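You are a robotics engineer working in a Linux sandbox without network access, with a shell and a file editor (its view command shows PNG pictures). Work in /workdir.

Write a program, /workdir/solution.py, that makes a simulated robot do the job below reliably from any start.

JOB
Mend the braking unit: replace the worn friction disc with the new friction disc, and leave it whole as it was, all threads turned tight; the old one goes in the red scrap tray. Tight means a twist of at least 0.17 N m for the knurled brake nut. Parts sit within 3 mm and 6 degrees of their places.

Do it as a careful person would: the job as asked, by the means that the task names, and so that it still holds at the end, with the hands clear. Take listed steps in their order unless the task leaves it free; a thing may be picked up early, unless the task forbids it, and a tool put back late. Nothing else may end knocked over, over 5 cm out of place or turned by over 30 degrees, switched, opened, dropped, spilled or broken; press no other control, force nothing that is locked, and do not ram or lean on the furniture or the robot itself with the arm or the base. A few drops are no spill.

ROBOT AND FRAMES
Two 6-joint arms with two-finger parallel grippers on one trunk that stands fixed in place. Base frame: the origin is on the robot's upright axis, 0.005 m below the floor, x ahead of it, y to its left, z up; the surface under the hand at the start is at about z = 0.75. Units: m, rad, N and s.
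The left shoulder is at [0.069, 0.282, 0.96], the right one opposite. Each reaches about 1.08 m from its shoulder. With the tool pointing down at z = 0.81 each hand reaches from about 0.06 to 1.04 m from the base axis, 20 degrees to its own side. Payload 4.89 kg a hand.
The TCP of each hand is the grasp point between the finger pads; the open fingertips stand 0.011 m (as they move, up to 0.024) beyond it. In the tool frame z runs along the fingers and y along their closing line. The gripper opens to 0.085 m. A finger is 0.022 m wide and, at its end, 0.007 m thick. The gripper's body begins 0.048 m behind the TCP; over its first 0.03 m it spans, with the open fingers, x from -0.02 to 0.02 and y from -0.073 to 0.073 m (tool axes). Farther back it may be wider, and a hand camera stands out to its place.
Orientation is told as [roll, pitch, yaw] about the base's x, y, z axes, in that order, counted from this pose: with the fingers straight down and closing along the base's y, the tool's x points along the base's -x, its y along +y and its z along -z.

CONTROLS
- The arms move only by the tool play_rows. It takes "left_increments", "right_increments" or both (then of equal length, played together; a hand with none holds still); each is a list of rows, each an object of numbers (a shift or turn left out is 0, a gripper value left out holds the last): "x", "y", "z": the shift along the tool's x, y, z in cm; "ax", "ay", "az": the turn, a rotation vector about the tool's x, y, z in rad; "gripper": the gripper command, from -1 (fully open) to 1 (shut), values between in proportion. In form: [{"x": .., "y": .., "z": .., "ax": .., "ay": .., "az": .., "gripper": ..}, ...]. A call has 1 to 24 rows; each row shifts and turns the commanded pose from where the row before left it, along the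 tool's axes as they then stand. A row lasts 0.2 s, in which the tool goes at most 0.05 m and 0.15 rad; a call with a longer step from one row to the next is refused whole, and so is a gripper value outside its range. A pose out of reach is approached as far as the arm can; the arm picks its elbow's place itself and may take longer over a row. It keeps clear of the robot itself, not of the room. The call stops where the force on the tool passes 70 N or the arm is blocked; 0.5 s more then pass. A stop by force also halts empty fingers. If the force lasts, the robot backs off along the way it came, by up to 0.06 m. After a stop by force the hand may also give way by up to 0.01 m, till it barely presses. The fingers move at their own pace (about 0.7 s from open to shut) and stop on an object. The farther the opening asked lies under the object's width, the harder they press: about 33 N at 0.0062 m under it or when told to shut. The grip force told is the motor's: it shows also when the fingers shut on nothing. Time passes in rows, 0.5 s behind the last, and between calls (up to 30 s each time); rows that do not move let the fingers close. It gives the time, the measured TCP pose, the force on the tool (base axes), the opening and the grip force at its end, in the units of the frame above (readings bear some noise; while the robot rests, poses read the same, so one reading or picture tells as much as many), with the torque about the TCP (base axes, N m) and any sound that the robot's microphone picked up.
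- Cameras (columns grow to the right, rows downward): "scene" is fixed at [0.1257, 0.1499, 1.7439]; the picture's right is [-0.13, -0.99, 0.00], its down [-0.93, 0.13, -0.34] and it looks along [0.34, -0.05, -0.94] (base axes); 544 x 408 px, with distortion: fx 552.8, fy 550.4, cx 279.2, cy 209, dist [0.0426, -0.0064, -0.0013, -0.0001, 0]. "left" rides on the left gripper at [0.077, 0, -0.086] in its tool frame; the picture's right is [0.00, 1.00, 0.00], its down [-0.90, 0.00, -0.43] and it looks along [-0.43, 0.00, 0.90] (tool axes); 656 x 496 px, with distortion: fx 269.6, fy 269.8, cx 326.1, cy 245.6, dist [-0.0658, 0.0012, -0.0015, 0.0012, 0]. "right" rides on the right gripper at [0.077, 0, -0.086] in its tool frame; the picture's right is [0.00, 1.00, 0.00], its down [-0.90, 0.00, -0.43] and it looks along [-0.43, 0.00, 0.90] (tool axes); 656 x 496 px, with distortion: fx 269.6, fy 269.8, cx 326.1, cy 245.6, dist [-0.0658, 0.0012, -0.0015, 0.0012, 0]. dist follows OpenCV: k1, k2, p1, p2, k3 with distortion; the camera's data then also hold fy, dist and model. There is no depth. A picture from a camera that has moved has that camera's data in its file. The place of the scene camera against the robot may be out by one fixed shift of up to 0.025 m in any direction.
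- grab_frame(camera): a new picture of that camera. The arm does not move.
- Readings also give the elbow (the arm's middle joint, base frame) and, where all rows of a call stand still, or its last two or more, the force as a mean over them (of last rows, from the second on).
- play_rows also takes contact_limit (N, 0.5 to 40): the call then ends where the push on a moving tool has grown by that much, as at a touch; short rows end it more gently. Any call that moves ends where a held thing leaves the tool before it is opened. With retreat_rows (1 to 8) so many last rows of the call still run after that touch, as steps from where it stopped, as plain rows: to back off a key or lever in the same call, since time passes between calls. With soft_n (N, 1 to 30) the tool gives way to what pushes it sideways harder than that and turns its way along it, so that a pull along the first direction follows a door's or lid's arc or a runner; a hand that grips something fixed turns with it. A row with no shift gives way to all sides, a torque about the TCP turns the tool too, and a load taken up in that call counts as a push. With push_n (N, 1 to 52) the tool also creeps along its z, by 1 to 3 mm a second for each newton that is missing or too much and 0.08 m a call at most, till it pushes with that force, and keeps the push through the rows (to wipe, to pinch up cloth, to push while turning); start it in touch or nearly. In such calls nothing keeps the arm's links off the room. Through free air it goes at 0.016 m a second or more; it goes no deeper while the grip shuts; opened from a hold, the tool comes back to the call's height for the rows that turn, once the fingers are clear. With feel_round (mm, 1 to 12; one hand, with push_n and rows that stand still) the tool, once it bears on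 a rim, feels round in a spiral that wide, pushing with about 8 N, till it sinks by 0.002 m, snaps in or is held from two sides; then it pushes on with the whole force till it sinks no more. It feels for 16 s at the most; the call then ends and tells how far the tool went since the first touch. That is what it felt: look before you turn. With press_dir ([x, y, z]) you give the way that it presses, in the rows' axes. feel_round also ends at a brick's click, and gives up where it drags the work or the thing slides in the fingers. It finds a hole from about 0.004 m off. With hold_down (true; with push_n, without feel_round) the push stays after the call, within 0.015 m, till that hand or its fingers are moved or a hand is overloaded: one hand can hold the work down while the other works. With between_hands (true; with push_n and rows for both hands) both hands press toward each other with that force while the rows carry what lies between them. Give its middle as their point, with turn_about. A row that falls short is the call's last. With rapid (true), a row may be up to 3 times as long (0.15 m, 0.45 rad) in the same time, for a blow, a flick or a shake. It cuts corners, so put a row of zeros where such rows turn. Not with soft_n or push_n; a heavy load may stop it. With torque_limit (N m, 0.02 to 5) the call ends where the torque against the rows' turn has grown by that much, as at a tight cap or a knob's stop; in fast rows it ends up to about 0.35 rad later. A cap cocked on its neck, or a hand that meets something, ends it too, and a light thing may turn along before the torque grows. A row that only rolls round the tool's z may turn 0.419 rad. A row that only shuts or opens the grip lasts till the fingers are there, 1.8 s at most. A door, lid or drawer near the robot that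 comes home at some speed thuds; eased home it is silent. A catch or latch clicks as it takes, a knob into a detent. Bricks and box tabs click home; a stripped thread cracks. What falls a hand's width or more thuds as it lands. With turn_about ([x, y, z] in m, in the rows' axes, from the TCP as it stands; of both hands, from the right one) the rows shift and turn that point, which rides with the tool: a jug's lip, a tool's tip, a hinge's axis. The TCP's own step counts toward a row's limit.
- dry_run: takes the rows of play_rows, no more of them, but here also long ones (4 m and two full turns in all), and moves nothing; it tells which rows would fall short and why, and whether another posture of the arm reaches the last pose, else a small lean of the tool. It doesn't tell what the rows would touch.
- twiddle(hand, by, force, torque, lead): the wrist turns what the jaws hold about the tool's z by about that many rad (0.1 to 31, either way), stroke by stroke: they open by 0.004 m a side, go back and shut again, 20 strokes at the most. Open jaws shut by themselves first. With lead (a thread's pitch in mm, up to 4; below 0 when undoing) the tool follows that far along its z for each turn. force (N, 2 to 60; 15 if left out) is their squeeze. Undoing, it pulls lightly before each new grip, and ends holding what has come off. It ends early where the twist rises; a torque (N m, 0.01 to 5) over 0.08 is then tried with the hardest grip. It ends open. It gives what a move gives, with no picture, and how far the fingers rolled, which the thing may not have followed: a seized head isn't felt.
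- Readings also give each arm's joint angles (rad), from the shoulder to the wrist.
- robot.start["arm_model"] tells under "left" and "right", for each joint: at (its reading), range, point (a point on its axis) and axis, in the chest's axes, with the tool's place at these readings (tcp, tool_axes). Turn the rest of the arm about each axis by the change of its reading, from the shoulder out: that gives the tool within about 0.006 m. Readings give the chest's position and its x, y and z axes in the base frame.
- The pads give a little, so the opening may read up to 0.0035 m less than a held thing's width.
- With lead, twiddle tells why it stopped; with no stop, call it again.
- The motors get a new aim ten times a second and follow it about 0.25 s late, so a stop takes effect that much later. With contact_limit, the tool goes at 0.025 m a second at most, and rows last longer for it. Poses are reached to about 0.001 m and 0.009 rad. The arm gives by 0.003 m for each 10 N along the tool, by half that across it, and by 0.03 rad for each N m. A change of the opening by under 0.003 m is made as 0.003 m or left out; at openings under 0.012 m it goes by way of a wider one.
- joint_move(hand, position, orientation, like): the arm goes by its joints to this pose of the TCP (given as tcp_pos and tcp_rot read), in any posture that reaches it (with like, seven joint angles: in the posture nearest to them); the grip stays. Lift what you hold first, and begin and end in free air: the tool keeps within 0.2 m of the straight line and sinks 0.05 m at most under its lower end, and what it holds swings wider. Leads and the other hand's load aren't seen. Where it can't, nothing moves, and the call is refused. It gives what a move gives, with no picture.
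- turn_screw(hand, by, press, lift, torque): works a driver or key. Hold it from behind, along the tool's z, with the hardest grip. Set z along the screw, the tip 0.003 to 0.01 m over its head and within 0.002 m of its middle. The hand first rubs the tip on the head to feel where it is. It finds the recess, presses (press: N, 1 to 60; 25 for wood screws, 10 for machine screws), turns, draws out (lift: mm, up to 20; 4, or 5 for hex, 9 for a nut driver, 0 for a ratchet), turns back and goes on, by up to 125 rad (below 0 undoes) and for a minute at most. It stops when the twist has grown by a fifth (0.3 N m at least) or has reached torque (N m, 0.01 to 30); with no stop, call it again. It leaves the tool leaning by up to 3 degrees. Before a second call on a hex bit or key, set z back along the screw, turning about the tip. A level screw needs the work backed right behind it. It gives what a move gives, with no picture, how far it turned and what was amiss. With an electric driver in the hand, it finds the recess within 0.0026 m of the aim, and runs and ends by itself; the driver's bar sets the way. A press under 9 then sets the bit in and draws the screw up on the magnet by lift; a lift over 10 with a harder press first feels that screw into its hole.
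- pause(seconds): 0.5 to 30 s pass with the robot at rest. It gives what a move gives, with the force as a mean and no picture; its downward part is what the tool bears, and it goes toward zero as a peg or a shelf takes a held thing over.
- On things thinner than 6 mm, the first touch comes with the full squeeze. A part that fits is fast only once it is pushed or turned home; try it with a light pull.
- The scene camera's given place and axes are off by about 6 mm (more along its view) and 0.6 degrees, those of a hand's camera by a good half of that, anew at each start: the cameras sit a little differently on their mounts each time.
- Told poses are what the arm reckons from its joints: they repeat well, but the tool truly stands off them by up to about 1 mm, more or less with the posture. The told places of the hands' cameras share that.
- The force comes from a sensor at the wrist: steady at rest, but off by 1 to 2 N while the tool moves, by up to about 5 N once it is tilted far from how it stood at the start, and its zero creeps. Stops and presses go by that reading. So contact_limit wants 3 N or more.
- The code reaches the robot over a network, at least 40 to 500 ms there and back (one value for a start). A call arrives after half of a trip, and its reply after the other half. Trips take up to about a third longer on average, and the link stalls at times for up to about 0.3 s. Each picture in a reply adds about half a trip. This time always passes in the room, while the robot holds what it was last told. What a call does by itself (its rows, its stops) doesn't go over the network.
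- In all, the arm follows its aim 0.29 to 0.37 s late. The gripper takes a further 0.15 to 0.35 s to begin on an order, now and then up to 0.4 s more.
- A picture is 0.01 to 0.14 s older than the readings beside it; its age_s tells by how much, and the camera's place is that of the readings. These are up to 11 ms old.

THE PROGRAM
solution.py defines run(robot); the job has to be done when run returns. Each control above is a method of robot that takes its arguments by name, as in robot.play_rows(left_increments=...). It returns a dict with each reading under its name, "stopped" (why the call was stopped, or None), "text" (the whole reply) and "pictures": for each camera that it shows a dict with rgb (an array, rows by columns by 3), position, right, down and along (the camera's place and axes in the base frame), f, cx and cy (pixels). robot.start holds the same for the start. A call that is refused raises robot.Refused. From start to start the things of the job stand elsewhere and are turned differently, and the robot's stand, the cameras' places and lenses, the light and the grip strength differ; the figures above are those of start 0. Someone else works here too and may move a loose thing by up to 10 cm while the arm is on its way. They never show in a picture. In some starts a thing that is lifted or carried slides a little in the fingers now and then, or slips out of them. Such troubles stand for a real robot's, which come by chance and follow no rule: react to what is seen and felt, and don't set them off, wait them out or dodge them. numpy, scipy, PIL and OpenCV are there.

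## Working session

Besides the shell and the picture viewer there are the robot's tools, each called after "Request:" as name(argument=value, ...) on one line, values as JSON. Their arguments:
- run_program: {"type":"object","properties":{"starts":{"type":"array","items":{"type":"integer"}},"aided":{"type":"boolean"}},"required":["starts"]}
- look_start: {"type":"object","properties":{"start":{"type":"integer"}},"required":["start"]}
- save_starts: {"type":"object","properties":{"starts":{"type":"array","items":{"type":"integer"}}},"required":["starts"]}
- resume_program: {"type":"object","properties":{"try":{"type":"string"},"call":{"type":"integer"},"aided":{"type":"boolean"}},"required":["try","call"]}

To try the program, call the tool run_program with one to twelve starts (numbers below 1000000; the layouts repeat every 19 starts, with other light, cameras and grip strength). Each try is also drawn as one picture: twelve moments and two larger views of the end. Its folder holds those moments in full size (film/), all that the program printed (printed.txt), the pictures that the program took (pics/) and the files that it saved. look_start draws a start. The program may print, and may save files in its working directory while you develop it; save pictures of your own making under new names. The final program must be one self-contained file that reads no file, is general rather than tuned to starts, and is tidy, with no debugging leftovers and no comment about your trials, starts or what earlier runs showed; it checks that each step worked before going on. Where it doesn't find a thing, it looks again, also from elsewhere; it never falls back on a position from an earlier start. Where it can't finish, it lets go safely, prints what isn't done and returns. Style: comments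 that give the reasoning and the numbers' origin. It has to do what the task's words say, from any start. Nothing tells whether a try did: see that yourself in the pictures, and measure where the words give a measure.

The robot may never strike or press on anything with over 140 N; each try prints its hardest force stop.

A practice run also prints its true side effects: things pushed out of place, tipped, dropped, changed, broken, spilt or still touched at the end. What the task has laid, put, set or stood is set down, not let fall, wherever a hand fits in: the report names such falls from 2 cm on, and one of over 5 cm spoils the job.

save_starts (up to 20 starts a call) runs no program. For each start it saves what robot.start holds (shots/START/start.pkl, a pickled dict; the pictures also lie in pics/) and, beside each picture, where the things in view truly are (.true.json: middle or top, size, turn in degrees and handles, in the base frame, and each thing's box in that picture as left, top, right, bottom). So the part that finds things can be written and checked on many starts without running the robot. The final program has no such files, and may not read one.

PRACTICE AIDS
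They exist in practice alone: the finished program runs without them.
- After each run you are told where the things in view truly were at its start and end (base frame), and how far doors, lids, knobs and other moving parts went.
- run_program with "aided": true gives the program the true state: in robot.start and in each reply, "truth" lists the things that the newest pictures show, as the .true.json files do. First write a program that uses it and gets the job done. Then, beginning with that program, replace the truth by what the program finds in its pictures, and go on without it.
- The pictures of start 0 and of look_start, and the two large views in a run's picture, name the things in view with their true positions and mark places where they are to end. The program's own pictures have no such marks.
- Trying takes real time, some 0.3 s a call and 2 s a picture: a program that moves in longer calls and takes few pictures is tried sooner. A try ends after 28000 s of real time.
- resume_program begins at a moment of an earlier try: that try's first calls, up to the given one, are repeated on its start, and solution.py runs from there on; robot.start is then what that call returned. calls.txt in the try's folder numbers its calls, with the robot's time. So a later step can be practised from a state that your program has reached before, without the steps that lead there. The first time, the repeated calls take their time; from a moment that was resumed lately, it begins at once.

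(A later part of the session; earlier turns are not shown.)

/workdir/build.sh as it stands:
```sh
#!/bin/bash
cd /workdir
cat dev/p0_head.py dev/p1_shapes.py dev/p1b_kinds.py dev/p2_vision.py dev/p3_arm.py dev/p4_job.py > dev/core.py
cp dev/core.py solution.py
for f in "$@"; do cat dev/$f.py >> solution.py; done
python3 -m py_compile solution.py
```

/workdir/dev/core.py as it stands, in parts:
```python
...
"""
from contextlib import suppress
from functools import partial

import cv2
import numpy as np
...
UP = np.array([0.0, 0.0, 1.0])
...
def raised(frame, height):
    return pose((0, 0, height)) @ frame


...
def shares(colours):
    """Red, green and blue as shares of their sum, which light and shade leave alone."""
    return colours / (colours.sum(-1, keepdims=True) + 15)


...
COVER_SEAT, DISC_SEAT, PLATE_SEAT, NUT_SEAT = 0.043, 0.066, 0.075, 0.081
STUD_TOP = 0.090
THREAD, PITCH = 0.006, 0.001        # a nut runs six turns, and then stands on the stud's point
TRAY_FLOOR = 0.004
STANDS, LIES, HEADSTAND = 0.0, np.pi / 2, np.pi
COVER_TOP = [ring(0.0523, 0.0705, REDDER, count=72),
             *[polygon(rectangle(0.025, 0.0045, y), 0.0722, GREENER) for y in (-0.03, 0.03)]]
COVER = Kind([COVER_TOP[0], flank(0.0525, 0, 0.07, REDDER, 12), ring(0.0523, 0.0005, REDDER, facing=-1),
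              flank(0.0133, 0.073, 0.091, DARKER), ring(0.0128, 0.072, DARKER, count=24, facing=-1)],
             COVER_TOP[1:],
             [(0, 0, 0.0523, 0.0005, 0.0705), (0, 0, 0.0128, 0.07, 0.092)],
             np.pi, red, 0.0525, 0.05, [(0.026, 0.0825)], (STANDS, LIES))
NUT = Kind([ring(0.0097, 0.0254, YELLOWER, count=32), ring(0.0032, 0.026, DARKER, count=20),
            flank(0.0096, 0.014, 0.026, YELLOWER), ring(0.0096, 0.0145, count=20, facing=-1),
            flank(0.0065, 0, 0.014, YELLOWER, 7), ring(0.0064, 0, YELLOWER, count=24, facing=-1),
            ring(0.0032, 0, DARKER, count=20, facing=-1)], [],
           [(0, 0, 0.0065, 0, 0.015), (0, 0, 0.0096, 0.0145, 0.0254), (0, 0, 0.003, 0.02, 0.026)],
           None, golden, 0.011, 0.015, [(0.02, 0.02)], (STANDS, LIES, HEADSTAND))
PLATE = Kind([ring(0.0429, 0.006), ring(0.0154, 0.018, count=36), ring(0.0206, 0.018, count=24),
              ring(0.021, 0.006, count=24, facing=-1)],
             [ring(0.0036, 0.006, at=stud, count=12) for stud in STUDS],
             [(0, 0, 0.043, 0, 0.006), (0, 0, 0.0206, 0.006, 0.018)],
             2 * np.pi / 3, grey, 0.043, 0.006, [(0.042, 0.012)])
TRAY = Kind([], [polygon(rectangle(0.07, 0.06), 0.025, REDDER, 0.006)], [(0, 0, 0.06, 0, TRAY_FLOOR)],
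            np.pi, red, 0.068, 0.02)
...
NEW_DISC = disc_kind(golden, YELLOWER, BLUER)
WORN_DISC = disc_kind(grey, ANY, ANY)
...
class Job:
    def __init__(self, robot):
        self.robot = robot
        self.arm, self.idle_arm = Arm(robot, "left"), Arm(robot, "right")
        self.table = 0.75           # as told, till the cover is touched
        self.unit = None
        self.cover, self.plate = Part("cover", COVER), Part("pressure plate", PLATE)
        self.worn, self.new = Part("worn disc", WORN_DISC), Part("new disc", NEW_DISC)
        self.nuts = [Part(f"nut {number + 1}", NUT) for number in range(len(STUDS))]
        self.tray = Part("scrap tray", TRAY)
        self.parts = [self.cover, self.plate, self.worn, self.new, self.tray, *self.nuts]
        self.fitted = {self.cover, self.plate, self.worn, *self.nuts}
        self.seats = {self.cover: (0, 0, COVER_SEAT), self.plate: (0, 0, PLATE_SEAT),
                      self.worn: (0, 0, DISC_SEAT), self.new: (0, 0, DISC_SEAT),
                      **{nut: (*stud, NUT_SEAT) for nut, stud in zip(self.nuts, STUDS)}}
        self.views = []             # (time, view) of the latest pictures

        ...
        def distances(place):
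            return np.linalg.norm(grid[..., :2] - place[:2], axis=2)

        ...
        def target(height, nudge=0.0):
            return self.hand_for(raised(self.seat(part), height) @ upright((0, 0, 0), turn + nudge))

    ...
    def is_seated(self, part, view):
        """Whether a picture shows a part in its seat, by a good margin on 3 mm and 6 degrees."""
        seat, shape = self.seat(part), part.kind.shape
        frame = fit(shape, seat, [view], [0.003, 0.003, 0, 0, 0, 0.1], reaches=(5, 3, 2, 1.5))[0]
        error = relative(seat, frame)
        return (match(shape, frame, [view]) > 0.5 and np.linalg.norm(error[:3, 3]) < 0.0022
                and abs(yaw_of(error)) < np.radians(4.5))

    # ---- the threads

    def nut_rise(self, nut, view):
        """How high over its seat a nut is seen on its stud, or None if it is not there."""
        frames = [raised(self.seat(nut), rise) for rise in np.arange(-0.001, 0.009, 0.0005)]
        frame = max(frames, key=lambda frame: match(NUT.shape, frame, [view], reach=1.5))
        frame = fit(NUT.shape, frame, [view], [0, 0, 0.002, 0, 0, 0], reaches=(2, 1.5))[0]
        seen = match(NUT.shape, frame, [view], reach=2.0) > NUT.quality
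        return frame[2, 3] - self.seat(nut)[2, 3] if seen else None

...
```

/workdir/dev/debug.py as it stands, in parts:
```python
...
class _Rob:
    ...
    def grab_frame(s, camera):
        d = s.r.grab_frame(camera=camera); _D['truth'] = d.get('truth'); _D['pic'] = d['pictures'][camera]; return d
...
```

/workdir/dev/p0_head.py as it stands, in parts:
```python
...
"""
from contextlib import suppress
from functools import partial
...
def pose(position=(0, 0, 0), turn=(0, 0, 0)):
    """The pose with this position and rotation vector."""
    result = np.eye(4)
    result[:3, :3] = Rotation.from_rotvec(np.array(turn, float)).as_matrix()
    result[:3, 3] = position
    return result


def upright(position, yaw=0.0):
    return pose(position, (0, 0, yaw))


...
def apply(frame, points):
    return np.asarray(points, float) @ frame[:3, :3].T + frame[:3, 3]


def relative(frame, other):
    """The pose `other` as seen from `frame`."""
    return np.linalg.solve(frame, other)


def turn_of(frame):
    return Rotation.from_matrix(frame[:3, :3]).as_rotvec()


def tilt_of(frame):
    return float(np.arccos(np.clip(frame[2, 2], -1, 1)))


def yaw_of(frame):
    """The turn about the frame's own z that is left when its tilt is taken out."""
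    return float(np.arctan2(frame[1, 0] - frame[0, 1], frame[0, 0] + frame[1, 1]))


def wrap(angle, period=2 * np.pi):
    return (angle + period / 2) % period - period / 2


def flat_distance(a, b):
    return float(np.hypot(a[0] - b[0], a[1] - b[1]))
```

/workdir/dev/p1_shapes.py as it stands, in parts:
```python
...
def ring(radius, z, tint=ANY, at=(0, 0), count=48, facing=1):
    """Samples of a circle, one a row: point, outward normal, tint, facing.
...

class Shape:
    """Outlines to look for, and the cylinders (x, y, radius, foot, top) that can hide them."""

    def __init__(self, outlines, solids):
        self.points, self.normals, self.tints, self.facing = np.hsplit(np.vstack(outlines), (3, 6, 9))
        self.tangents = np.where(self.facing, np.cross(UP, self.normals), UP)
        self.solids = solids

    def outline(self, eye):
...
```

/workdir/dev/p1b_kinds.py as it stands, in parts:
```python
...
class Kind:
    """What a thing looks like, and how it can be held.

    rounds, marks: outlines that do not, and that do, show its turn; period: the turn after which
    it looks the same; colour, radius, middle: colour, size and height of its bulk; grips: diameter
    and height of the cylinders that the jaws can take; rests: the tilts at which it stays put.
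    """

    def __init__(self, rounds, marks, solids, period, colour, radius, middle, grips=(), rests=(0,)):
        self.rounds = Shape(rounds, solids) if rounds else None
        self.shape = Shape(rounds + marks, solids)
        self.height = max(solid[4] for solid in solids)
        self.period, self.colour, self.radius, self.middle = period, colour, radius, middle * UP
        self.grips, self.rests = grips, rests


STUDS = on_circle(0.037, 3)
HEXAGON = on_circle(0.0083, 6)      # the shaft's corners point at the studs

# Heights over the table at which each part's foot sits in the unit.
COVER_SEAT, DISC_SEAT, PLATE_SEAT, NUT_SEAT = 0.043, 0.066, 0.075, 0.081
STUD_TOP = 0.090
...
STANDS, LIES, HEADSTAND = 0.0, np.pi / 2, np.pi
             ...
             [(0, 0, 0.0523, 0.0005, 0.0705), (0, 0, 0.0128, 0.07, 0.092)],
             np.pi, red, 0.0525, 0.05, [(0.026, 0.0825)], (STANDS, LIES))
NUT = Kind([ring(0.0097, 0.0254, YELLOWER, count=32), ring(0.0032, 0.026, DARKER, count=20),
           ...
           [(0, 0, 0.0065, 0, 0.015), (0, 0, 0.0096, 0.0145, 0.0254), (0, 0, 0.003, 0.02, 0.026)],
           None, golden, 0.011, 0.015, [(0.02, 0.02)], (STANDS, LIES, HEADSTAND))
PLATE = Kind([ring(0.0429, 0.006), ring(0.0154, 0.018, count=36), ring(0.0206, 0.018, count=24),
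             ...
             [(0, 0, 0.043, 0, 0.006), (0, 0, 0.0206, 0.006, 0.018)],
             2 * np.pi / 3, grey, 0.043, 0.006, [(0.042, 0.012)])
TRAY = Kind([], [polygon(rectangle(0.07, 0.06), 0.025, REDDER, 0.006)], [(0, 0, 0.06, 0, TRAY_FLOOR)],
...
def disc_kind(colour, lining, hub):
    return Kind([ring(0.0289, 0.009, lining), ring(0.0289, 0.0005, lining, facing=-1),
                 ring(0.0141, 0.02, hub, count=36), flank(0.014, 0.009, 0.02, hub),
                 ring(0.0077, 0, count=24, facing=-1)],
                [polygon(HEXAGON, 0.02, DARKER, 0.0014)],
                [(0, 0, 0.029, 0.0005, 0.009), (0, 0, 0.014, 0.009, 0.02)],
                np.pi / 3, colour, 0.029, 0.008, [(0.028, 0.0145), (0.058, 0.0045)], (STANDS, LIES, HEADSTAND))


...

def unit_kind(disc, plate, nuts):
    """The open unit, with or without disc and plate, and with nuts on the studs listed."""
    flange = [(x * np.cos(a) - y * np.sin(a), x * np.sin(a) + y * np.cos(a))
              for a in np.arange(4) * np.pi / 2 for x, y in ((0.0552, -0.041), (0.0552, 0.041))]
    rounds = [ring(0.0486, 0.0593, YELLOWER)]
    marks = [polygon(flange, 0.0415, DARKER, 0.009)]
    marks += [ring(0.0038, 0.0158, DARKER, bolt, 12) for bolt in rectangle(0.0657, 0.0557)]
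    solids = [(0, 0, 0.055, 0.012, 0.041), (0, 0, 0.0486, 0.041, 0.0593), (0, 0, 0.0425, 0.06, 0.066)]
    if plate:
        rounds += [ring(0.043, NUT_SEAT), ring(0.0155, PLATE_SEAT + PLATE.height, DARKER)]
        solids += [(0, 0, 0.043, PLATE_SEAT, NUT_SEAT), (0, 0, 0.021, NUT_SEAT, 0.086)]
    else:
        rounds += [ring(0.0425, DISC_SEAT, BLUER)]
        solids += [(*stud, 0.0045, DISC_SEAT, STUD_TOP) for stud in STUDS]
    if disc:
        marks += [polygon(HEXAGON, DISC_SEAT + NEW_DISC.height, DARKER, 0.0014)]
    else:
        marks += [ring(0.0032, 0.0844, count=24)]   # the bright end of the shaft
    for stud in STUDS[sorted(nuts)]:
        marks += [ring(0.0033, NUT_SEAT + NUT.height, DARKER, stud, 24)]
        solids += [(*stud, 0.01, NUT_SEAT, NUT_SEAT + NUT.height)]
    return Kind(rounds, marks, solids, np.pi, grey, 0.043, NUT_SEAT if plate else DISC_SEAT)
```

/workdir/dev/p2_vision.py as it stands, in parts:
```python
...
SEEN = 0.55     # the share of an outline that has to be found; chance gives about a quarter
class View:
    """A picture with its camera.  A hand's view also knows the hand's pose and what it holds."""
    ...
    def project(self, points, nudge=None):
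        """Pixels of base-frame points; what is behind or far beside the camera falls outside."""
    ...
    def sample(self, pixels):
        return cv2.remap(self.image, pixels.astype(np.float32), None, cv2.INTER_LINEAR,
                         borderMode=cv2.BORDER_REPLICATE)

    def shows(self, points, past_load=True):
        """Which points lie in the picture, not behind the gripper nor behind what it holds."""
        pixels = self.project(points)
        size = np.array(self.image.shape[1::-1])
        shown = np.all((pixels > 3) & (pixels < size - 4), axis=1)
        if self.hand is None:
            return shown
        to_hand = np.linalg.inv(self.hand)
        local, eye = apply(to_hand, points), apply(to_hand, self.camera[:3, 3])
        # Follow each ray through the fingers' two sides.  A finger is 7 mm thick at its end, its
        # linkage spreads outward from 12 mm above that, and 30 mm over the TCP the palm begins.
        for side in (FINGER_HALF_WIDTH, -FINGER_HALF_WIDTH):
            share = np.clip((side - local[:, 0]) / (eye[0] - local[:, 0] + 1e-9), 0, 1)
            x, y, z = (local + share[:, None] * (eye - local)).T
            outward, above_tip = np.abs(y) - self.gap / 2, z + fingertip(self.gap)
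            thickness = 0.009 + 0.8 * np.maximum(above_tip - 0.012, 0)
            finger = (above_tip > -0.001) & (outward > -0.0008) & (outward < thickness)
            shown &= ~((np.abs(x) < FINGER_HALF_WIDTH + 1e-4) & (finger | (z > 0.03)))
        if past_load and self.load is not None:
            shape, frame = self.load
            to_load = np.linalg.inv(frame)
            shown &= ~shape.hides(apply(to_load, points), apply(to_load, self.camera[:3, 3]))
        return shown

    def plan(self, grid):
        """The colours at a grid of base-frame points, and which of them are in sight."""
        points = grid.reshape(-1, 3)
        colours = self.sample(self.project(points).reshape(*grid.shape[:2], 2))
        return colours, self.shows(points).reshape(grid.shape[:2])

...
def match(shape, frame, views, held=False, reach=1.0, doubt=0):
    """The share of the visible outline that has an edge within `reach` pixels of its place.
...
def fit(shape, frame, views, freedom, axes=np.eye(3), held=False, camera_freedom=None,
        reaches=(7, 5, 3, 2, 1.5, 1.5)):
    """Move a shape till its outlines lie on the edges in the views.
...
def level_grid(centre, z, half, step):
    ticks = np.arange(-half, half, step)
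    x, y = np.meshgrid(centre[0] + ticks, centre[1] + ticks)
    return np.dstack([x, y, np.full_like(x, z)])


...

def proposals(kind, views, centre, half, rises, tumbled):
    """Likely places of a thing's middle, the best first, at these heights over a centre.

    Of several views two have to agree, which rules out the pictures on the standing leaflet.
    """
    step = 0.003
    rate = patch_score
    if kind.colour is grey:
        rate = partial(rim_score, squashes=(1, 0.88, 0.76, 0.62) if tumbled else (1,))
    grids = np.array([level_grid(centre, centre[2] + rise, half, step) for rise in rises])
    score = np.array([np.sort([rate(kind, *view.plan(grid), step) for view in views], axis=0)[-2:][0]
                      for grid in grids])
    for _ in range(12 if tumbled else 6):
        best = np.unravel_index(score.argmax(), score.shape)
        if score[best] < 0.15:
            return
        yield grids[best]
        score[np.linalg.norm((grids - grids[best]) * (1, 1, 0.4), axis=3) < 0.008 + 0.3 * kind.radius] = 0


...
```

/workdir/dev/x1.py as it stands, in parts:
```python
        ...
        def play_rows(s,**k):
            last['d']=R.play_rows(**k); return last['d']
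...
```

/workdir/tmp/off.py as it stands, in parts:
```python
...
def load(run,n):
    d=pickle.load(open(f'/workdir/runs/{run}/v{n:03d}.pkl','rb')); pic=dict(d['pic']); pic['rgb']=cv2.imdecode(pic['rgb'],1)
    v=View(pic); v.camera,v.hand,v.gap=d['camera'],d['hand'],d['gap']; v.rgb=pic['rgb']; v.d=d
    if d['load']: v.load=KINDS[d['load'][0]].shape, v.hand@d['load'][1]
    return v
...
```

```bash
cd /workdir && python3 - <<'E'
import re
def sub(path, old, new, count=1):
    s=open(path).read(); assert old in s, (path, old); open(path,'w').write(s.replace(old,new,count))
sub('dev/p0_head.py','''def wrap(angle''','''def tipping(frame, tilt):
    """The least turn that gives the frame's z this tilt."""
    way = np.arctan2(frame[1, 2], frame[0, 2])
    return (tilt - tilt_of(frame)) * np.array([-np.sin(way), np.cos(way), 0])


def wrap(angle''')
sub('dev/p0_head.py','''def flat_distance(a, b):
    return float(np.hypot(a[0] - b[0], a[1] - b[1]))
''','''def flat_distance(frame, other):
    return float(np.linalg.norm(frame[:2, 3] - other[:2, 3]))
''')
sub('dev/p1_shapes.py','''class Shape:''','''def distance(points, x, y, radius, foot, top, half=(0, 0)):
    """How far points lie outside an upright cylinder, or with `half`, a box with round corners."""
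    beside = np.linalg.norm(np.maximum(np.abs(points[:, :2] - (x, y)) - half, 0), axis=1) - radius
    over = np.maximum(foot - points[:, 2], points[:, 2] - top)
    return np.hypot(np.maximum(beside, 0), np.maximum(over, 0)) + np.minimum(np.maximum(beside, over), 0)


class Shape:''')
s=open('dev/p1_shapes.py').read().rstrip('\n')+'\n'; open('dev/p1_shapes.py','w').write(s)
s=open('dev/p1b_kinds.py').read(); open('dev/p1b_kinds.py','w').write('\n\n'+s.strip('\n')+'\n\n')
sub('dev/p1b_kinds.py','''it looks the same; colour, radius, middle: colour, size and height of its bulk; grips: diameter
    and height of the cylinders that the jaws can take; rests: the tilts at which it stays put.''',
'''it looks the same; colour, radius, middle: colour, size and height of its bulk; grips: width,
    height and slope of the lines along which the jaws can take it, the best first; rests: the
    tilts at which it stays put.''')
sub('dev/p1b_kinds.py','''        self.grips, self.rests = grips, rests
''','''        self.grips, self.rests = grips, rests

    def extent(self, frame):
        """The heights of the lowest and the highest point of such a thing in this pose."""
        heights = [apply(frame, (x, y, z))[2] + side * radius * np.sin(tilt_of(frame))
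                   for x, y, radius, *ends in self.shape.solids for z in ends for side in (-1, 1)]
        return min(heights), max(heights)
''')
sub('dev/p1b_kinds.py','[(0.026, 0.0825)]','[(0.026, 0.0825, 0)]')
sub('dev/p1b_kinds.py','[(0.02, 0.02)], (STANDS','[(0.02, 0.02, 0), (0.026, 0.013, LIES)], (STANDS')
sub('dev/p1b_kinds.py','[(0.042, 0.012)]','[(0.042, 0.012, 0)]')
sub('dev/p1b_kinds.py','''[(0.028, 0.0145), (0.058, 0.0045)], (STANDS, LIES, HEADSTAND))''','''[(0.028, 0.0145, 0), (0.058, 0.0045, 0)],
                (STANDS, LIES, HEADSTAND))''')
sub('dev/p1b_kinds.py','''def unit_kind(''','''# What is fixed to the unit, for the hand to keep off: base, flange, body, armature, shaft, studs.
UNIT_SOLIDS = [(0, 0, 0.005, 0, 0.016, (0.07, 0.06)), (0, 0, 0.02, 0, COVER_SEAT, (0.035, 0.035)),
               (0, 0, 0.0486, 0, 0.06), (0, 0, 0.0425, 0, DISC_SEAT), (0, 0, 0.008, 0, 0.086),
               *[(*stud, 0.0045, 0, STUD_TOP) for stud in STUDS]]


def unit_kind(''')

s=open('dev/p2_vision.py').read()
s=s.replace('''        # Follow each ray through the fingers' two sides.  A finger is 7 mm thick at its end, its
        # linkage spreads outward from 12 mm above that, and 30 mm over the TCP the palm begins.
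''','''        # Follow each ray through the fingers' two sides; 30 mm over the TCP the palm begins.
''').replace('''            thickness = 0.009 + 0.8 * np.maximum(above_tip - 0.012, 0)
            finger = (above_tip > -0.001) & (outward > -0.0008) & (outward < thickness)
''','''            finger = (above_tip > -0.001) & (outward > -0.0008) & (outward < thickness(above_tip) + 0.002)
''')
s=s[:s.index('def proposals(')]+'''def proposals(kind, views, zone, tumbled):
    """Likely places of a thing's middle in a zone: a centre, a half width and heights over that.

    Of several views two have to agree, which rules out the pictures on the standing leaflet.
    """
    (x, y, z), half, rises = zone
    step = 0.003
    rate = patch_score
    if kind.colour is grey:
        rate = partial(rim_score, squashes=(1, 0.88, 0.76, 0.62) if tumbled else (1,))
    grids = np.array([level_grid((x, y), z + kind.middle[2] + rise, half, step) for rise in rises])
    score = np.array([np.sort([rate(kind, *view.plan(grid), step) for view in views], axis=0)[-2:][0]
                      for grid in grids])
    for _ in range(10 if tumbled else 6):
        best = np.unravel_index(score.argmax(), score.shape)
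        if score[best] < 0.15:
            return
        yield grids[best]
        score[np.linalg.norm((grids - grids[best]) * (1, 1, 0.4), axis=3) < 0.01 + 0.3 * kind.radius] = 0


def attitudes(steepest):
    """Turns that point a thing's axis to all sides, half a radian apart, up to this tilt."""
    for tilt in np.arange(0, min(steepest, np.pi) + 0.01, np.pi / 6):
        for way in np.linspace(0, 2 * np.pi, 1 + int(4 * np.pi * np.sin(tilt)), endpoint=False):
            yield tilt * np.cos(way), tilt * np.sin(way), 0


def refine(kind, frame, views, loose):
    """The pose near a guess that fits the views best; a loose thing may also rise and tilt.

    The round outlines go first, as they look alike at any turn; of the turns that look alike in
    all outlines, the one nearest to the guess is taken.
    """
    freedom = [0.02, 0.02, 0.01 * loose, 0.2 * loose, 0.2 * loose, 0.2]
    if kind.rounds:
        frame = fit(kind.rounds, frame, views, freedom)[0]
    if kind.period:
        turns = [frame @ upright((0, 0, 0), turn)
                 for turn in np.arange(-kind.period / 2, kind.period / 2, 0.05)]
        reach = 2.0 if kind.rounds else 7.0
        frame = max(turns, key=lambda turned: match(kind.shape, turned, views, reach=reach))
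        frame = fit(kind.shape, frame, views, freedom, reaches=(2 * reach, reach, 2, 1.5, 1.5))[0]
    if loose:
        # The tilt is the least sure figure: a thing that fits about as well at rest is at rest.
        rest = min(kind.rests, key=lambda tilt: abs(tilt - tilt_of(frame)))
        middle = apply(frame, kind.middle)
        level = fit(kind.shape, pose(middle, tipping(frame, rest)) @ pose(-middle) @ frame, views,
                    [0.02, 0.02, 0.01, 0, 0, 0.2], reaches=(3, 2, 1.5))[0]
        if match(kind.shape, level, views) > match(kind.shape, frame, views) - 0.06:
            return level
    return frame


def is_seen(kind, frame, views):
    """Whether two of the views, or the only one, show such outlines with such a colour inside."""
    inside = apply(frame, ring(0.7 * kind.radius, kind.middle[2], count=24)[:, :3])
    votes = [match(kind.shape, frame, [view]) > SEEN
             and kind.colour(view.sample(view.project(inside)[None])).mean() > 0.4 for view in views]
    return sum(votes) >= min(2, len(views))


def detect(kind, views, zones, yaw=0.0, loose=True, tumbled=False):
    """The poses of the things of a kind in some zones, the best seen first.

    A thing that has tumbled may lean on something, by up to 65 degrees from a way it would rest.
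    """
    def merit(frame, reach=1.0):
        return match(kind.shape, frame, views, reach=reach, doubt=30)

    steepest = max(kind.rests) + 1.13 if tumbled else 0.5
    found = []
    for place in (place for zone in zones for place in proposals(kind, views, zone, tumbled)):
        guesses = [pose(place, turn) @ upright(-kind.middle, yaw) for turn in attitudes(steepest)]
        if kind.rounds:
            guesses = [fit(kind.rounds, guess, views, [0.02, 0.02, 0.005 * loose, 0, 0, 0], reaches=(9, 5))[0]
                       for guess in guesses]
        guesses = sorted(guesses, key=partial(merit, reach=2.0))[-4:]
        found += [frame for frame in (refine(kind, guess, views, loose) for guess in guesses)
                  if is_seen(kind, frame, views) and tilt_of(frame) < steepest
                  and abs(apply(frame, kind.middle)[2] - place[2]) < 0.015 + 0.7 * kind.radius]
    distinct = []
    for frame in sorted(found, key=merit, reverse=True):
        middle = apply(frame, kind.middle)
        if all(np.linalg.norm(apply(other, kind.middle) - middle) > 1.5 * kind.radius for other in distinct):
            distinct.append(frame)
    return distinct

'''
open('dev/p2_vision.py','w').write(s)
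E
cat > dev/p3_arm.py <<'E'

# ---------------------------------------------------------------------------------------- the arm
# A hand's frame is its TCP with the orientation as the robot tells it: with the fingers down its
# z points up, the jaws close along its y, and the camera sits on its -x side.

TO_TOOL = np.array([-1.0, 1.0, -1.0])
FINGER_HALF_WIDTH = 0.011
FULL_GAP = 0.085
WRIST_SWING = 2.8       # the last joint's stops are at 3.05 rad
MOST_LEAN = 0.86        # leaning farther toward the shoulder, the wrist's housing nears the table


def fingertip(gap):
    """How far the tips stand beyond the TCP: 11 mm open, 24 mm shut, swinging on 57 mm links."""
    return 0.024 - 0.057 + np.sqrt(0.057 ** 2 - (gap / 2 - 0.0055) ** 2)


def thickness(above_tip):
    """A finger is 7 mm thick at its end; from 12 mm above that its linkage spreads outward."""
    return 0.007 + 0.8 * np.maximum(above_tip - 0.012, 0)


def hand_balls(gap):
    """Balls (x, y, z, radius) that stand for the fingers' edges, the knuckles, palm and camera."""
    finger = np.array([(x * FINGER_HALF_WIDTH, gap / 2 + y, above - fingertip(gap), 0)
                       for above in (0, 0.006, 0.012, 0.022, 0.035) for y in (0, thickness(above))
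                       for x in np.linspace(-1, 1, 7)] + [(0, 0.052, 0.055, 0.024)])
    return np.vstack([finger, finger * (1, -1, 1, 1), (0, 0, 0.11, 0.045), (-0.08, 0, 0.095, 0.032)])


class Mishap(Exception):
    """A step went wrong in a way that a fresh look and another go may put right."""


class Arm:
    """One arm: straight moves to poses, the jaws and the hand's camera."""

    def __init__(self, robot, side):
        self.robot, self.side = robot, side
        self.load = self.grip = None    # the part that the jaws carry, and its pose in the hand
        self.read(robot.start)
        self.aim = self.hand            # rows count from the commanded pose, so that is kept track of
        self.told_mount = relative(self.hand, View(robot.start["pictures"][side]).camera)
        self.correction = np.eye(4)

        model = robot.start["arm_model"][side]
        point, across = np.array(model["point"]), np.array(model["axis"][1])
        self.base = point[0] + robot.start["chest position"]
        self.side_offset = (point[0] - point[6]) @ across
        self.wrist_link = abs((point[6] - point[5]) @ np.array(model["axis"][5]))
        self.hand_length = (point[5] - model["tcp"]) @ self.hand[:3, 2]
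        links = np.cross(point[[3, 4]] - point[[1, 3]], across)
        self.span = np.linalg.norm(links, axis=1).sum() - 0.005     # keeps the elbow a little bent

    def read(self, reply):
        def reading(name):
            return reply[f"{self.side}_{name}"]
        self.hand = pose(reading("tcp_pos"), Rotation.from_euler("xyz", reading("tcp_rot")).as_rotvec())
        self.gap, self.wrist = reading("finger_gap"), reading("joint angles")[-1]
        self.push, self.twist, self.text = reading("ft_force")[2], reading("torque")[2], reply["text"]
        if self.load:
            self.load.frame = self.hand @ self.grip

    def posture(self, hand):
        """For a pose of the hand: the arm's heading, its stretch, the last joint's angle, and the
        places of the two joints before that."""
        wrist = apply(hand, (0, 0, self.hand_length)) - self.base
        heading = np.arctan2(wrist[1], wrist[0]) + np.arcsin(
            np.clip(self.side_offset / np.hypot(*wrist[:2]), -1, 1))
        across = np.array([-np.sin(heading), np.cos(heading), 0])
        outward = np.cross(across, hand[:3, 2])
        outward /= np.linalg.norm(outward) + 1e-12
        fifth = wrist - self.wrist_link * outward
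        fourth = fifth + self.side_offset * across
        return Posture(heading, np.linalg.norm(fourth), np.arctan2(-outward @ hand[:3, 1], outward @ hand[:3, 0]),
                       self.base + [fourth, fifth])

    def reaches(self, hand):
        """Whether the arm can take a pose.  It leans far only toward its shoulder, where the table
        is known to be free; at a stretch of 0.17 m its elbow is folded up."""
        heading, stretch, wrist, _ = self.posture(hand)
        ahead, aside, up = relative(upright((0, 0, 0), heading), hand)[:3, 2]
        return (0.17 < stretch < self.span and abs(wrist) < 3.0
                and up > np.cos(MOST_LEAN) and max(ahead, abs(aside)) < 0.38)

    def facing(self, position, wrist=0.0):
        """The hand at a position, fingers down, with the last joint at this angle."""
        return upright(position, self.posture(upright(position)).heading + wrist)

    def within_reach(self, hand):
        """The pose itself, or the nearest one on the arm's heading that it reaches."""
        for _ in range(6):
            heading, stretch, *_ = self.posture(hand)
            lack = np.clip(stretch, 0.175, self.span) - stretch
            hand = pose((lack * np.cos(heading), lack * np.sin(heading), 0)) @ hand
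        return hand

    def row_to(self, target):
        """The row that takes the aim to a pose, rounded as the robot does so as not to drift."""
        step = relative(self.aim, target)
        shift, turn = np.round(step[:3, 3], 4), np.round(turn_of(step), 3)
        self.aim = self.aim @ pose(shift, turn)
        values = np.r_[shift * TO_TOOL * 100, turn * TO_TOOL]
        return dict(zip(("x", "y", "z", "ax", "ay", "az"), values.tolist()))

    def play(self, rows, **options):
        """Play rows; True if they ended early at the touch or the twist that was asked for."""
        for first in range(0, len(rows), 24):
            reply = self.robot.play_rows(**{f"{self.side}_increments": rows[first:first + 24]}, **options)
            self.read(reply)
            if reply["stopped"]:
                self.aim = self.hand
            if self.load and self.gap < 0.006:      # half the thinnest place that a part could be held by
                part, self.load = self.load, None
                raise Mishap(f"{part.name} has slipped out of the fingers")
            if reply["stopped"]:
                if "asked" not in reply["stopped"]:
                    raise Mishap(reply["stopped"])
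                return True
        return False

    def move(self, target, step=0.04, settle=False):
        """Go straight to a pose, easing in and out, turning the way the last joint allows."""
        start = self.aim
        before, after = self.posture(start), self.posture(target)
        swing = after.wrist - self.wrist + wrap(after.heading - before.heading)
        swing += wrap(yaw_of(target) - yaw_of(start) - swing)
        tilt, new_tilt = (-tipping(frame, 0) for frame in (start, target))
        shift = target[:3, 3] - start[:3, 3]
        need = max(np.linalg.norm(shift) / step, np.linalg.norm([swing, *(new_tilt - tilt)]) / 0.12)
        paces = np.ones(1) if need < 0.3 else np.r_[0.35, np.ones(int(need + 0.3)), 0.35]
        rows = [self.row_to(pose(start[:3, 3] + s * shift, tilt + s * (new_tilt - tilt))
                            @ upright((0, 0, 0), yaw_of(start) + s * swing))
                for s in np.cumsum(paces) / paces.sum()]
        self.play(rows + [{"x": 0.0}] * (2 if settle else 0))
        # At rest in free air the hand is where it is told to be, give or take the joints' friction.
        error = relative(self.aim, self.hand)
        if settle and (np.linalg.norm(error[:3, 3]) > 0.0007 or np.linalg.norm(turn_of(error)) > 0.006):
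            self.aim = self.hand

    def feel(self, shift, force, fine=0.003):
        """Shift the hand till it meets a force; True if it did.  The last stretch goes slowly."""
        start, length = self.aim, np.linalg.norm(shift)
        way, coarse = shift / length, max(length - fine, 0)
        marks = np.r_[np.linspace(0, coarse, int(np.ceil(coarse / 0.008)) + 1)[1:],
                      np.linspace(coarse, length, int(np.ceil((length - coarse) / 0.0015)) + 1)[1:]]
        touched = self.play([self.row_to(pose(way * s) @ start) for s in marks], contact_limit=force)
        if touched:
            self.aim = pose(way * ((self.hand[:3, 3] - start[:3, 3]) @ way)) @ start
        return touched

    def roll_rows(self, angle, rise=0.0, step=0.4):
        """Rows that turn the hand about its own axis; counter-clockwise from above is positive."""
        start, count = self.aim, max(1, int(np.ceil(abs(angle) / step - 0.03)))
        return [self.row_to(start @ upright((0, 0, rise * s), angle * s))
                for s in np.arange(1, count + 1) / count]

    @staticmethod
    def jaw_rows(gap):
        return [{"gripper": float(np.clip(1 - 2 * gap / FULL_GAP, -1, 1))}]

    def jaws(self, gap):
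        self.load = None
        if abs(self.gap - gap) > 0.003:
            self.play(self.jaw_rows(gap))

    def look(self):
        view = View(self.robot.grab_frame(camera=self.side)["pictures"][self.side])
        view.hand, view.gap = view.camera @ np.linalg.inv(self.told_mount), self.gap
        view.camera = view.camera @ self.correction
        if self.load:
            view.load = self.load.kind.shape, view.hand @ self.grip
        return view

E
python3 - <<'E'
def sub(path, old, new, count=1):
    s=open(path).read(); assert old in s, (path, old); open(path,'w').write(s.replace(old,new,count))
sub('/workdir/dev/p3_arm.py','''the wrist's housing nears the table
''','''the wrist's housing nears the table

Posture = namedtuple("Posture", "heading stretch wrist joints")
''')
sub('/workdir/dev/p0_head.py','from contextlib','from collections import namedtuple\nfrom contextlib')
E
```

```text
(no output)
```

```bash
cd /workdir && python3 - <<'E'
s=open('dev/p1_shapes.py').read()
a=s.index('def distance('); b=s.index('class Shape:')
s=s[:a]+'''def distances(points, solids, frame):
    """How far points lie outside of solids that stand in a frame.

    A solid is a cylinder (x, y, radius, foot, top); two half widths more make it a rounded box.
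    """
    points = apply(np.linalg.inv(frame), points)
    result = np.inf
    for x, y, radius, foot, top, *half in solids:
        beside = np.linalg.norm(np.maximum(np.abs(points[:, :2] - (x, y)) - (half or 0), 0), axis=1) - radius
        over = np.maximum(foot - points[:, 2], points[:, 2] - top)
        result = np.minimum(result, np.where(np.minimum(beside, over) > 0, np.hypot(beside, over),
                                             np.maximum(beside, over)))
    return result


'''+s[b:]
open('dev/p1_shapes.py','w').write(s)
s=open('dev/p0_head.py').read().replace('from functools import partial\n','from functools import partial\nfrom itertools import chain, product\n'); open('dev/p0_head.py','w').write(s)
E
cat > dev/p4_find.py <<'E'

# ---------------------------------------------------------------------------------------- finding

SURVEY_HEIGHT = 0.32    # the fingertips clear the leaflet, which stands 0.265 m high
LOOKING_GAP = 0.07      # the camera sees a whole part between the fingers


class Part:
    """A loose thing, its seat in the unit's frame, and where it was last seen or put."""

    def __init__(self, name, kind, seat=None):
        self.name, self.kind, self.seat, self.frame = name, kind, seat, None


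class Finder:
    """Keeps track of the unit and the parts, and takes the hand about without meeting them."""

    def __init__(self, robot):
        self.robot, self.arm = robot, Arm(robot, "left")
        self.table = 0.75           # as told, till the cover has been touched
        self.unit = None
        self.cover = Part("the cover", COVER, (0, 0, COVER_SEAT))
        self.plate = Part("the pressure plate", PLATE, (0, 0, PLATE_SEAT))
        self.worn = Part("the worn disc", WORN_DISC, (0, 0, DISC_SEAT))
        self.new = Part("the new disc", NEW_DISC, (0, 0, DISC_SEAT))
        self.nuts = [Part(f"nut {number}", NUT, (*stud, NUT_SEAT)) for number, stud in enumerate(STUDS, 1)]
        self.tray = Part("the scrap tray", TRAY)
        self.parts = [self.cover, self.plate, self.worn, self.new, self.tray, *self.nuts]
        self.fitted = {self.cover, self.plate, self.worn, *self.nuts}
        self.close_views = []       # of the part that was located last
        self.overviews = []         # of the table round the unit

    def seat(self, part):
        return self.unit @ pose(part.seat)

    def others(self, part):
        return [other for other in self.parts if other is not part and other.frame is not None]

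    def travel_height(self, hand=np.eye(4)):
        """The TCP's height at which a hand so turned, and its load, pass 15 mm over all parts."""
        arm, balls = self.arm, hand_balls(0)
        tops = [part.kind.extent(part.frame)[1] for part in self.others(arm.load)]
        lowest = np.min(apply(hand, balls[:, :3])[:, 2] - balls[:, 3])
        if arm.load:
            lowest = min(lowest, arm.load.kind.extent(hand @ arm.grip)[0])
        return max([self.table + NUT_SEAT + NUT.height, *tops]) + 0.015 + hand[2, 3] - lowest

    def at_height(self, hand, height):
        return self.arm.within_reach(raised(hand, height - hand[2, 3]))

    def travel(self, target):
        """Go up, across and down to a pose, and come to rest there."""
        arm = self.arm
        step = 0.03 if arm.load else 0.045
        if flat_distance(arm.aim, target) > 0.02 or np.linalg.norm(turn_of(relative(arm.aim, target))) > 0.4:
            ends = arm.aim, target
            height = max(max(end[2, 3], self.travel_height(end)) for end in ends)
            for end in ends:
                if end[2, 3] < height - 0.002:
                    arm.move(self.at_height(end, height), step)
        arm.move(target, step, settle=True)

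    def look_from(self, position, wrist=0.0):
        self.travel(self.arm.within_reach(self.arm.facing(position, wrist)))
        return self.arm.look()

    def clearance(self, hand, gap, part):
        """How far hand and wrist stay from the table, the unit and all parts but this one."""
        balls = hand_balls(gap)
        centres = np.vstack([apply(hand, balls[:, :3]), self.arm.posture(hand).joints])
        gaps = [centres[:, 2] - self.table, distances(centres, UNIT_SOLIDS, self.unit),
                *[distances(centres, other.kind.shape.solids, other.frame) for other in self.others(part)]]
        return float(np.min(gaps - np.r_[balls[:, 3], 0.065, 0.065]))

    # ---- the unit

    def find_cover(self):
        """Find the closed unit roughly: in the first pictures, else from other places."""
        def views():
            if self.cover.frame is None:
                yield from map(View, self.robot.start["pictures"].values())
            else:
                yield self.look_from((*self.cover.frame[:2, 3], self.table + SURVEY_HEIGHT))
            for post in ((0.6, 0.1), (0.45, 0.5), (0.8, 0.35), (0.4, 0.05), (0.75, -0.1)):
                yield self.look_from((*post, self.table + SURVEY_HEIGHT))
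                yield View(self.robot.grab_frame(camera="scene")["pictures"]["scene"])

        for view in views():
            for frame in self.covers_in(view, (0.6, 0.1), 0.6):
                return frame
        raise Mishap("the braking unit is not to be seen")

    def covers_in(self, view, centre, half):
        """The covers that stand level; those printed on the sloping leaflet do not."""
        zone = (*centre, self.table + COVER_SEAT), half, (0,)
        return [upright(frame[:3, 3], yaw_of(frame)) for frame in detect(COVER, [view], [zone])
                if tilt_of(frame) < 0.15]

    def calibrate(self):
        """Find the unit, the table's height and the true place of the hand's camera.

        The camera's told place is some 3 mm out.  Seen from all round the cover must stay put,
        which fixes all of that but the height; a touch on the cover's knob gives the height.
        """
        arm, cover, top = self.arm, self.cover, Shape(COVER_TOP, COVER.shape.solids)
        arm.jaws(FULL_GAP)
        cover.frame = self.find_cover()
        view = self.look_from((*cover.frame[:2, 3], self.table + SURVEY_HEIGHT))
        for cover.frame in self.covers_in(view, cover.frame[:2, 3], 0.3):
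            break
        else:
            raise Mishap("the unit is not where it seemed to be")
        knob = apply(cover.frame, COVER.height * UP)
        left = arm.facing(knob)[:3, 1]
        views = [self.look_from(knob + height * UP + aside * left, wrist) for height, aside, wrist in
                 ((0.12, 0.06, -1.9), (0.045, 0, -1.9), (0.045, 0, 0), (0.045, 0, 1.9), (0.12, -0.06, 1.9))]
        frame, nudge = fit(top, cover.frame, views, [0.02, 0.02, 0.02, 0, 0, 0.2],
                           camera_freedom=[0.004] * 3 + [0.006] * 3, reaches=(16, 16, 12, 8, 5, 3, 2, 1.5, 1.5))
        for view in views:
            view.camera = view.camera @ nudge
        if min(match(top, frame, [view]) for view in views) < 0.7:
            raise Mishap("the pictures of the cover do not agree")
        arm.correction, cover.frame = arm.correction @ nudge, frame

        self.touch_knob()
        error = self.height_over_knob()
        arm.move(raised(arm.aim, 0.016))
        arm.correction = relative(arm.told_mount, raised(arm.told_mount @ arm.correction, error))
        cover.frame = raised(frame, error)
        self.unit = raised(cover.frame, -COVER_SEAT)
        self.table = self.unit[2, 3]

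    def height_over_knob(self):
        return self.arm.hand[2, 3] - fingertip(0) - self.cover.frame[2, 3] - COVER.height

    def touch_knob(self):
        """Set the shut fingertips on the cover's knob."""
        view = self.look_from(apply(self.cover.frame, (COVER.height + 0.04) * UP))
        if match(COVER.shape, self.cover.frame, [view], reach=3.0) < SEEN:
            raise Mishap("the unit has been moved")
        self.arm.jaws(0)
        if not self.arm.feel(-0.028 * UP, 4, fine=0.024) or abs(self.height_over_knob()) > 0.011:
            raise Mishap("the cover's knob was not felt where it was seen")

    def unit_kind(self):
        return unit_kind(self.worn in self.fitted or self.new in self.fitted, self.plate in self.fitted,
                         [number for number, nut in enumerate(self.nuts) if nut in self.fitted])

    def sight_unit(self, view):
        """Bring the unit's pose up to date from a picture; it is not bolted to the table."""
        kind, height = (COVER, COVER_SEAT) if self.cover in self.fitted else (self.unit_kind(), 0)
        guess = raised(self.unit, height)
        frame = fit(kind.shape, guess, [view], [0.003, 0.003, 0, 0, 0, 0.02], reaches=(5, 3, 2, 1.5))[0]
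        if match(kind.shape, frame, [view]) < SEEN:
            found = detect(kind, [view], [(guess[:3, 3], 0.25, (0,))], yaw_of(guess), loose=False)
            if not found:
                return False
            frame = found[0]
        self.unit = raised(frame, -height)
        for part in self.fitted:
            part.frame = self.seat(part)
        return True

    def locate_unit(self):
        """Look at the unit from straight over it, and give that view."""
        self.arm.jaws(LOOKING_GAP)
        for rise, wrist in ((0, 0), (0, 0), (0.1, 0), (0, 0.8), (0.15, -0.8), (0, -0.8), (0, 0)):
            before = self.unit
            view = self.look_from((*before[:2, 3], self.travel_height() + rise), wrist)
            if self.sight_unit(view) and rise == 0 and flat_distance(before, self.unit) < 0.015:
                return view
        # A loose part that was last known over the unit may lie on it and hide it.
        if any(flat_distance(part.frame, self.unit) < 0.1 for part in self.others(None) if part not in self.fitted):
            return view
        raise Mishap("the unit is not to be seen")

    def is_seated(self, part, view):
        """Whether a picture shows a part in its seat, by a good margin on 3 mm and 6 degrees."""
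        seat, shape = self.seat(part), part.kind.shape
        frame = fit(shape, seat, [view], [0.003, 0.003, 0, 0, 0, 0.1], reaches=(5, 3, 2, 1.5))[0]
        error = relative(seat, frame)
        return (match(shape, frame, [view], reach=1.5) > SEEN and np.linalg.norm(error[:3, 3]) < 0.0022
                and abs(yaw_of(error)) < np.radians(4.5))

    def nut_rise(self, nut, view):
        """How high over its seat a nut is seen on its stud, or None if it is not there."""
        frames = [raised(self.seat(nut), rise) for rise in np.arange(-0.001, 0.009, 0.0005)]
        frame = max(frames, key=lambda frame: match(NUT.shape, frame, [view], reach=1.5))
        frame = fit(NUT.shape, frame, [view], [0, 0, 0.002, 0, 0, 0], reaches=(2, 1.5))[0]
        seen = match(NUT.shape, frame, [view], reach=2.0) > SEEN
        return frame[2, 3] - self.seat(nut)[2, 3] if seen else None

    # ---- loose parts

    def search(self, part, views, around, half):
        """The poses at which views show a part about a place, save where its twins stand.

        A part that has been handled may have fallen, to the table or on the unit, and tumbled.
        """
        zones = [((*around[:2, 3], self.table), half, (0,))]
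        if part.handled:
            zones += [(self.unit[:3, 3], 0.11, np.arange(0.008, 0.11, 0.012))]
        twins = [other.frame for other in self.others(part) if other.kind is part.kind]
        yaw = 0.0 if part.frame is None else yaw_of(part.frame)
        return [frame for frame in detect(part.kind, views, zones, yaw, tumbled=part.handled)
                if part.kind.extent(frame)[0] > self.table - 0.006
                and all(np.linalg.norm(apply(frame - twin, part.kind.middle)) > 0.015 for twin in twins)]

    def survey(self, part):
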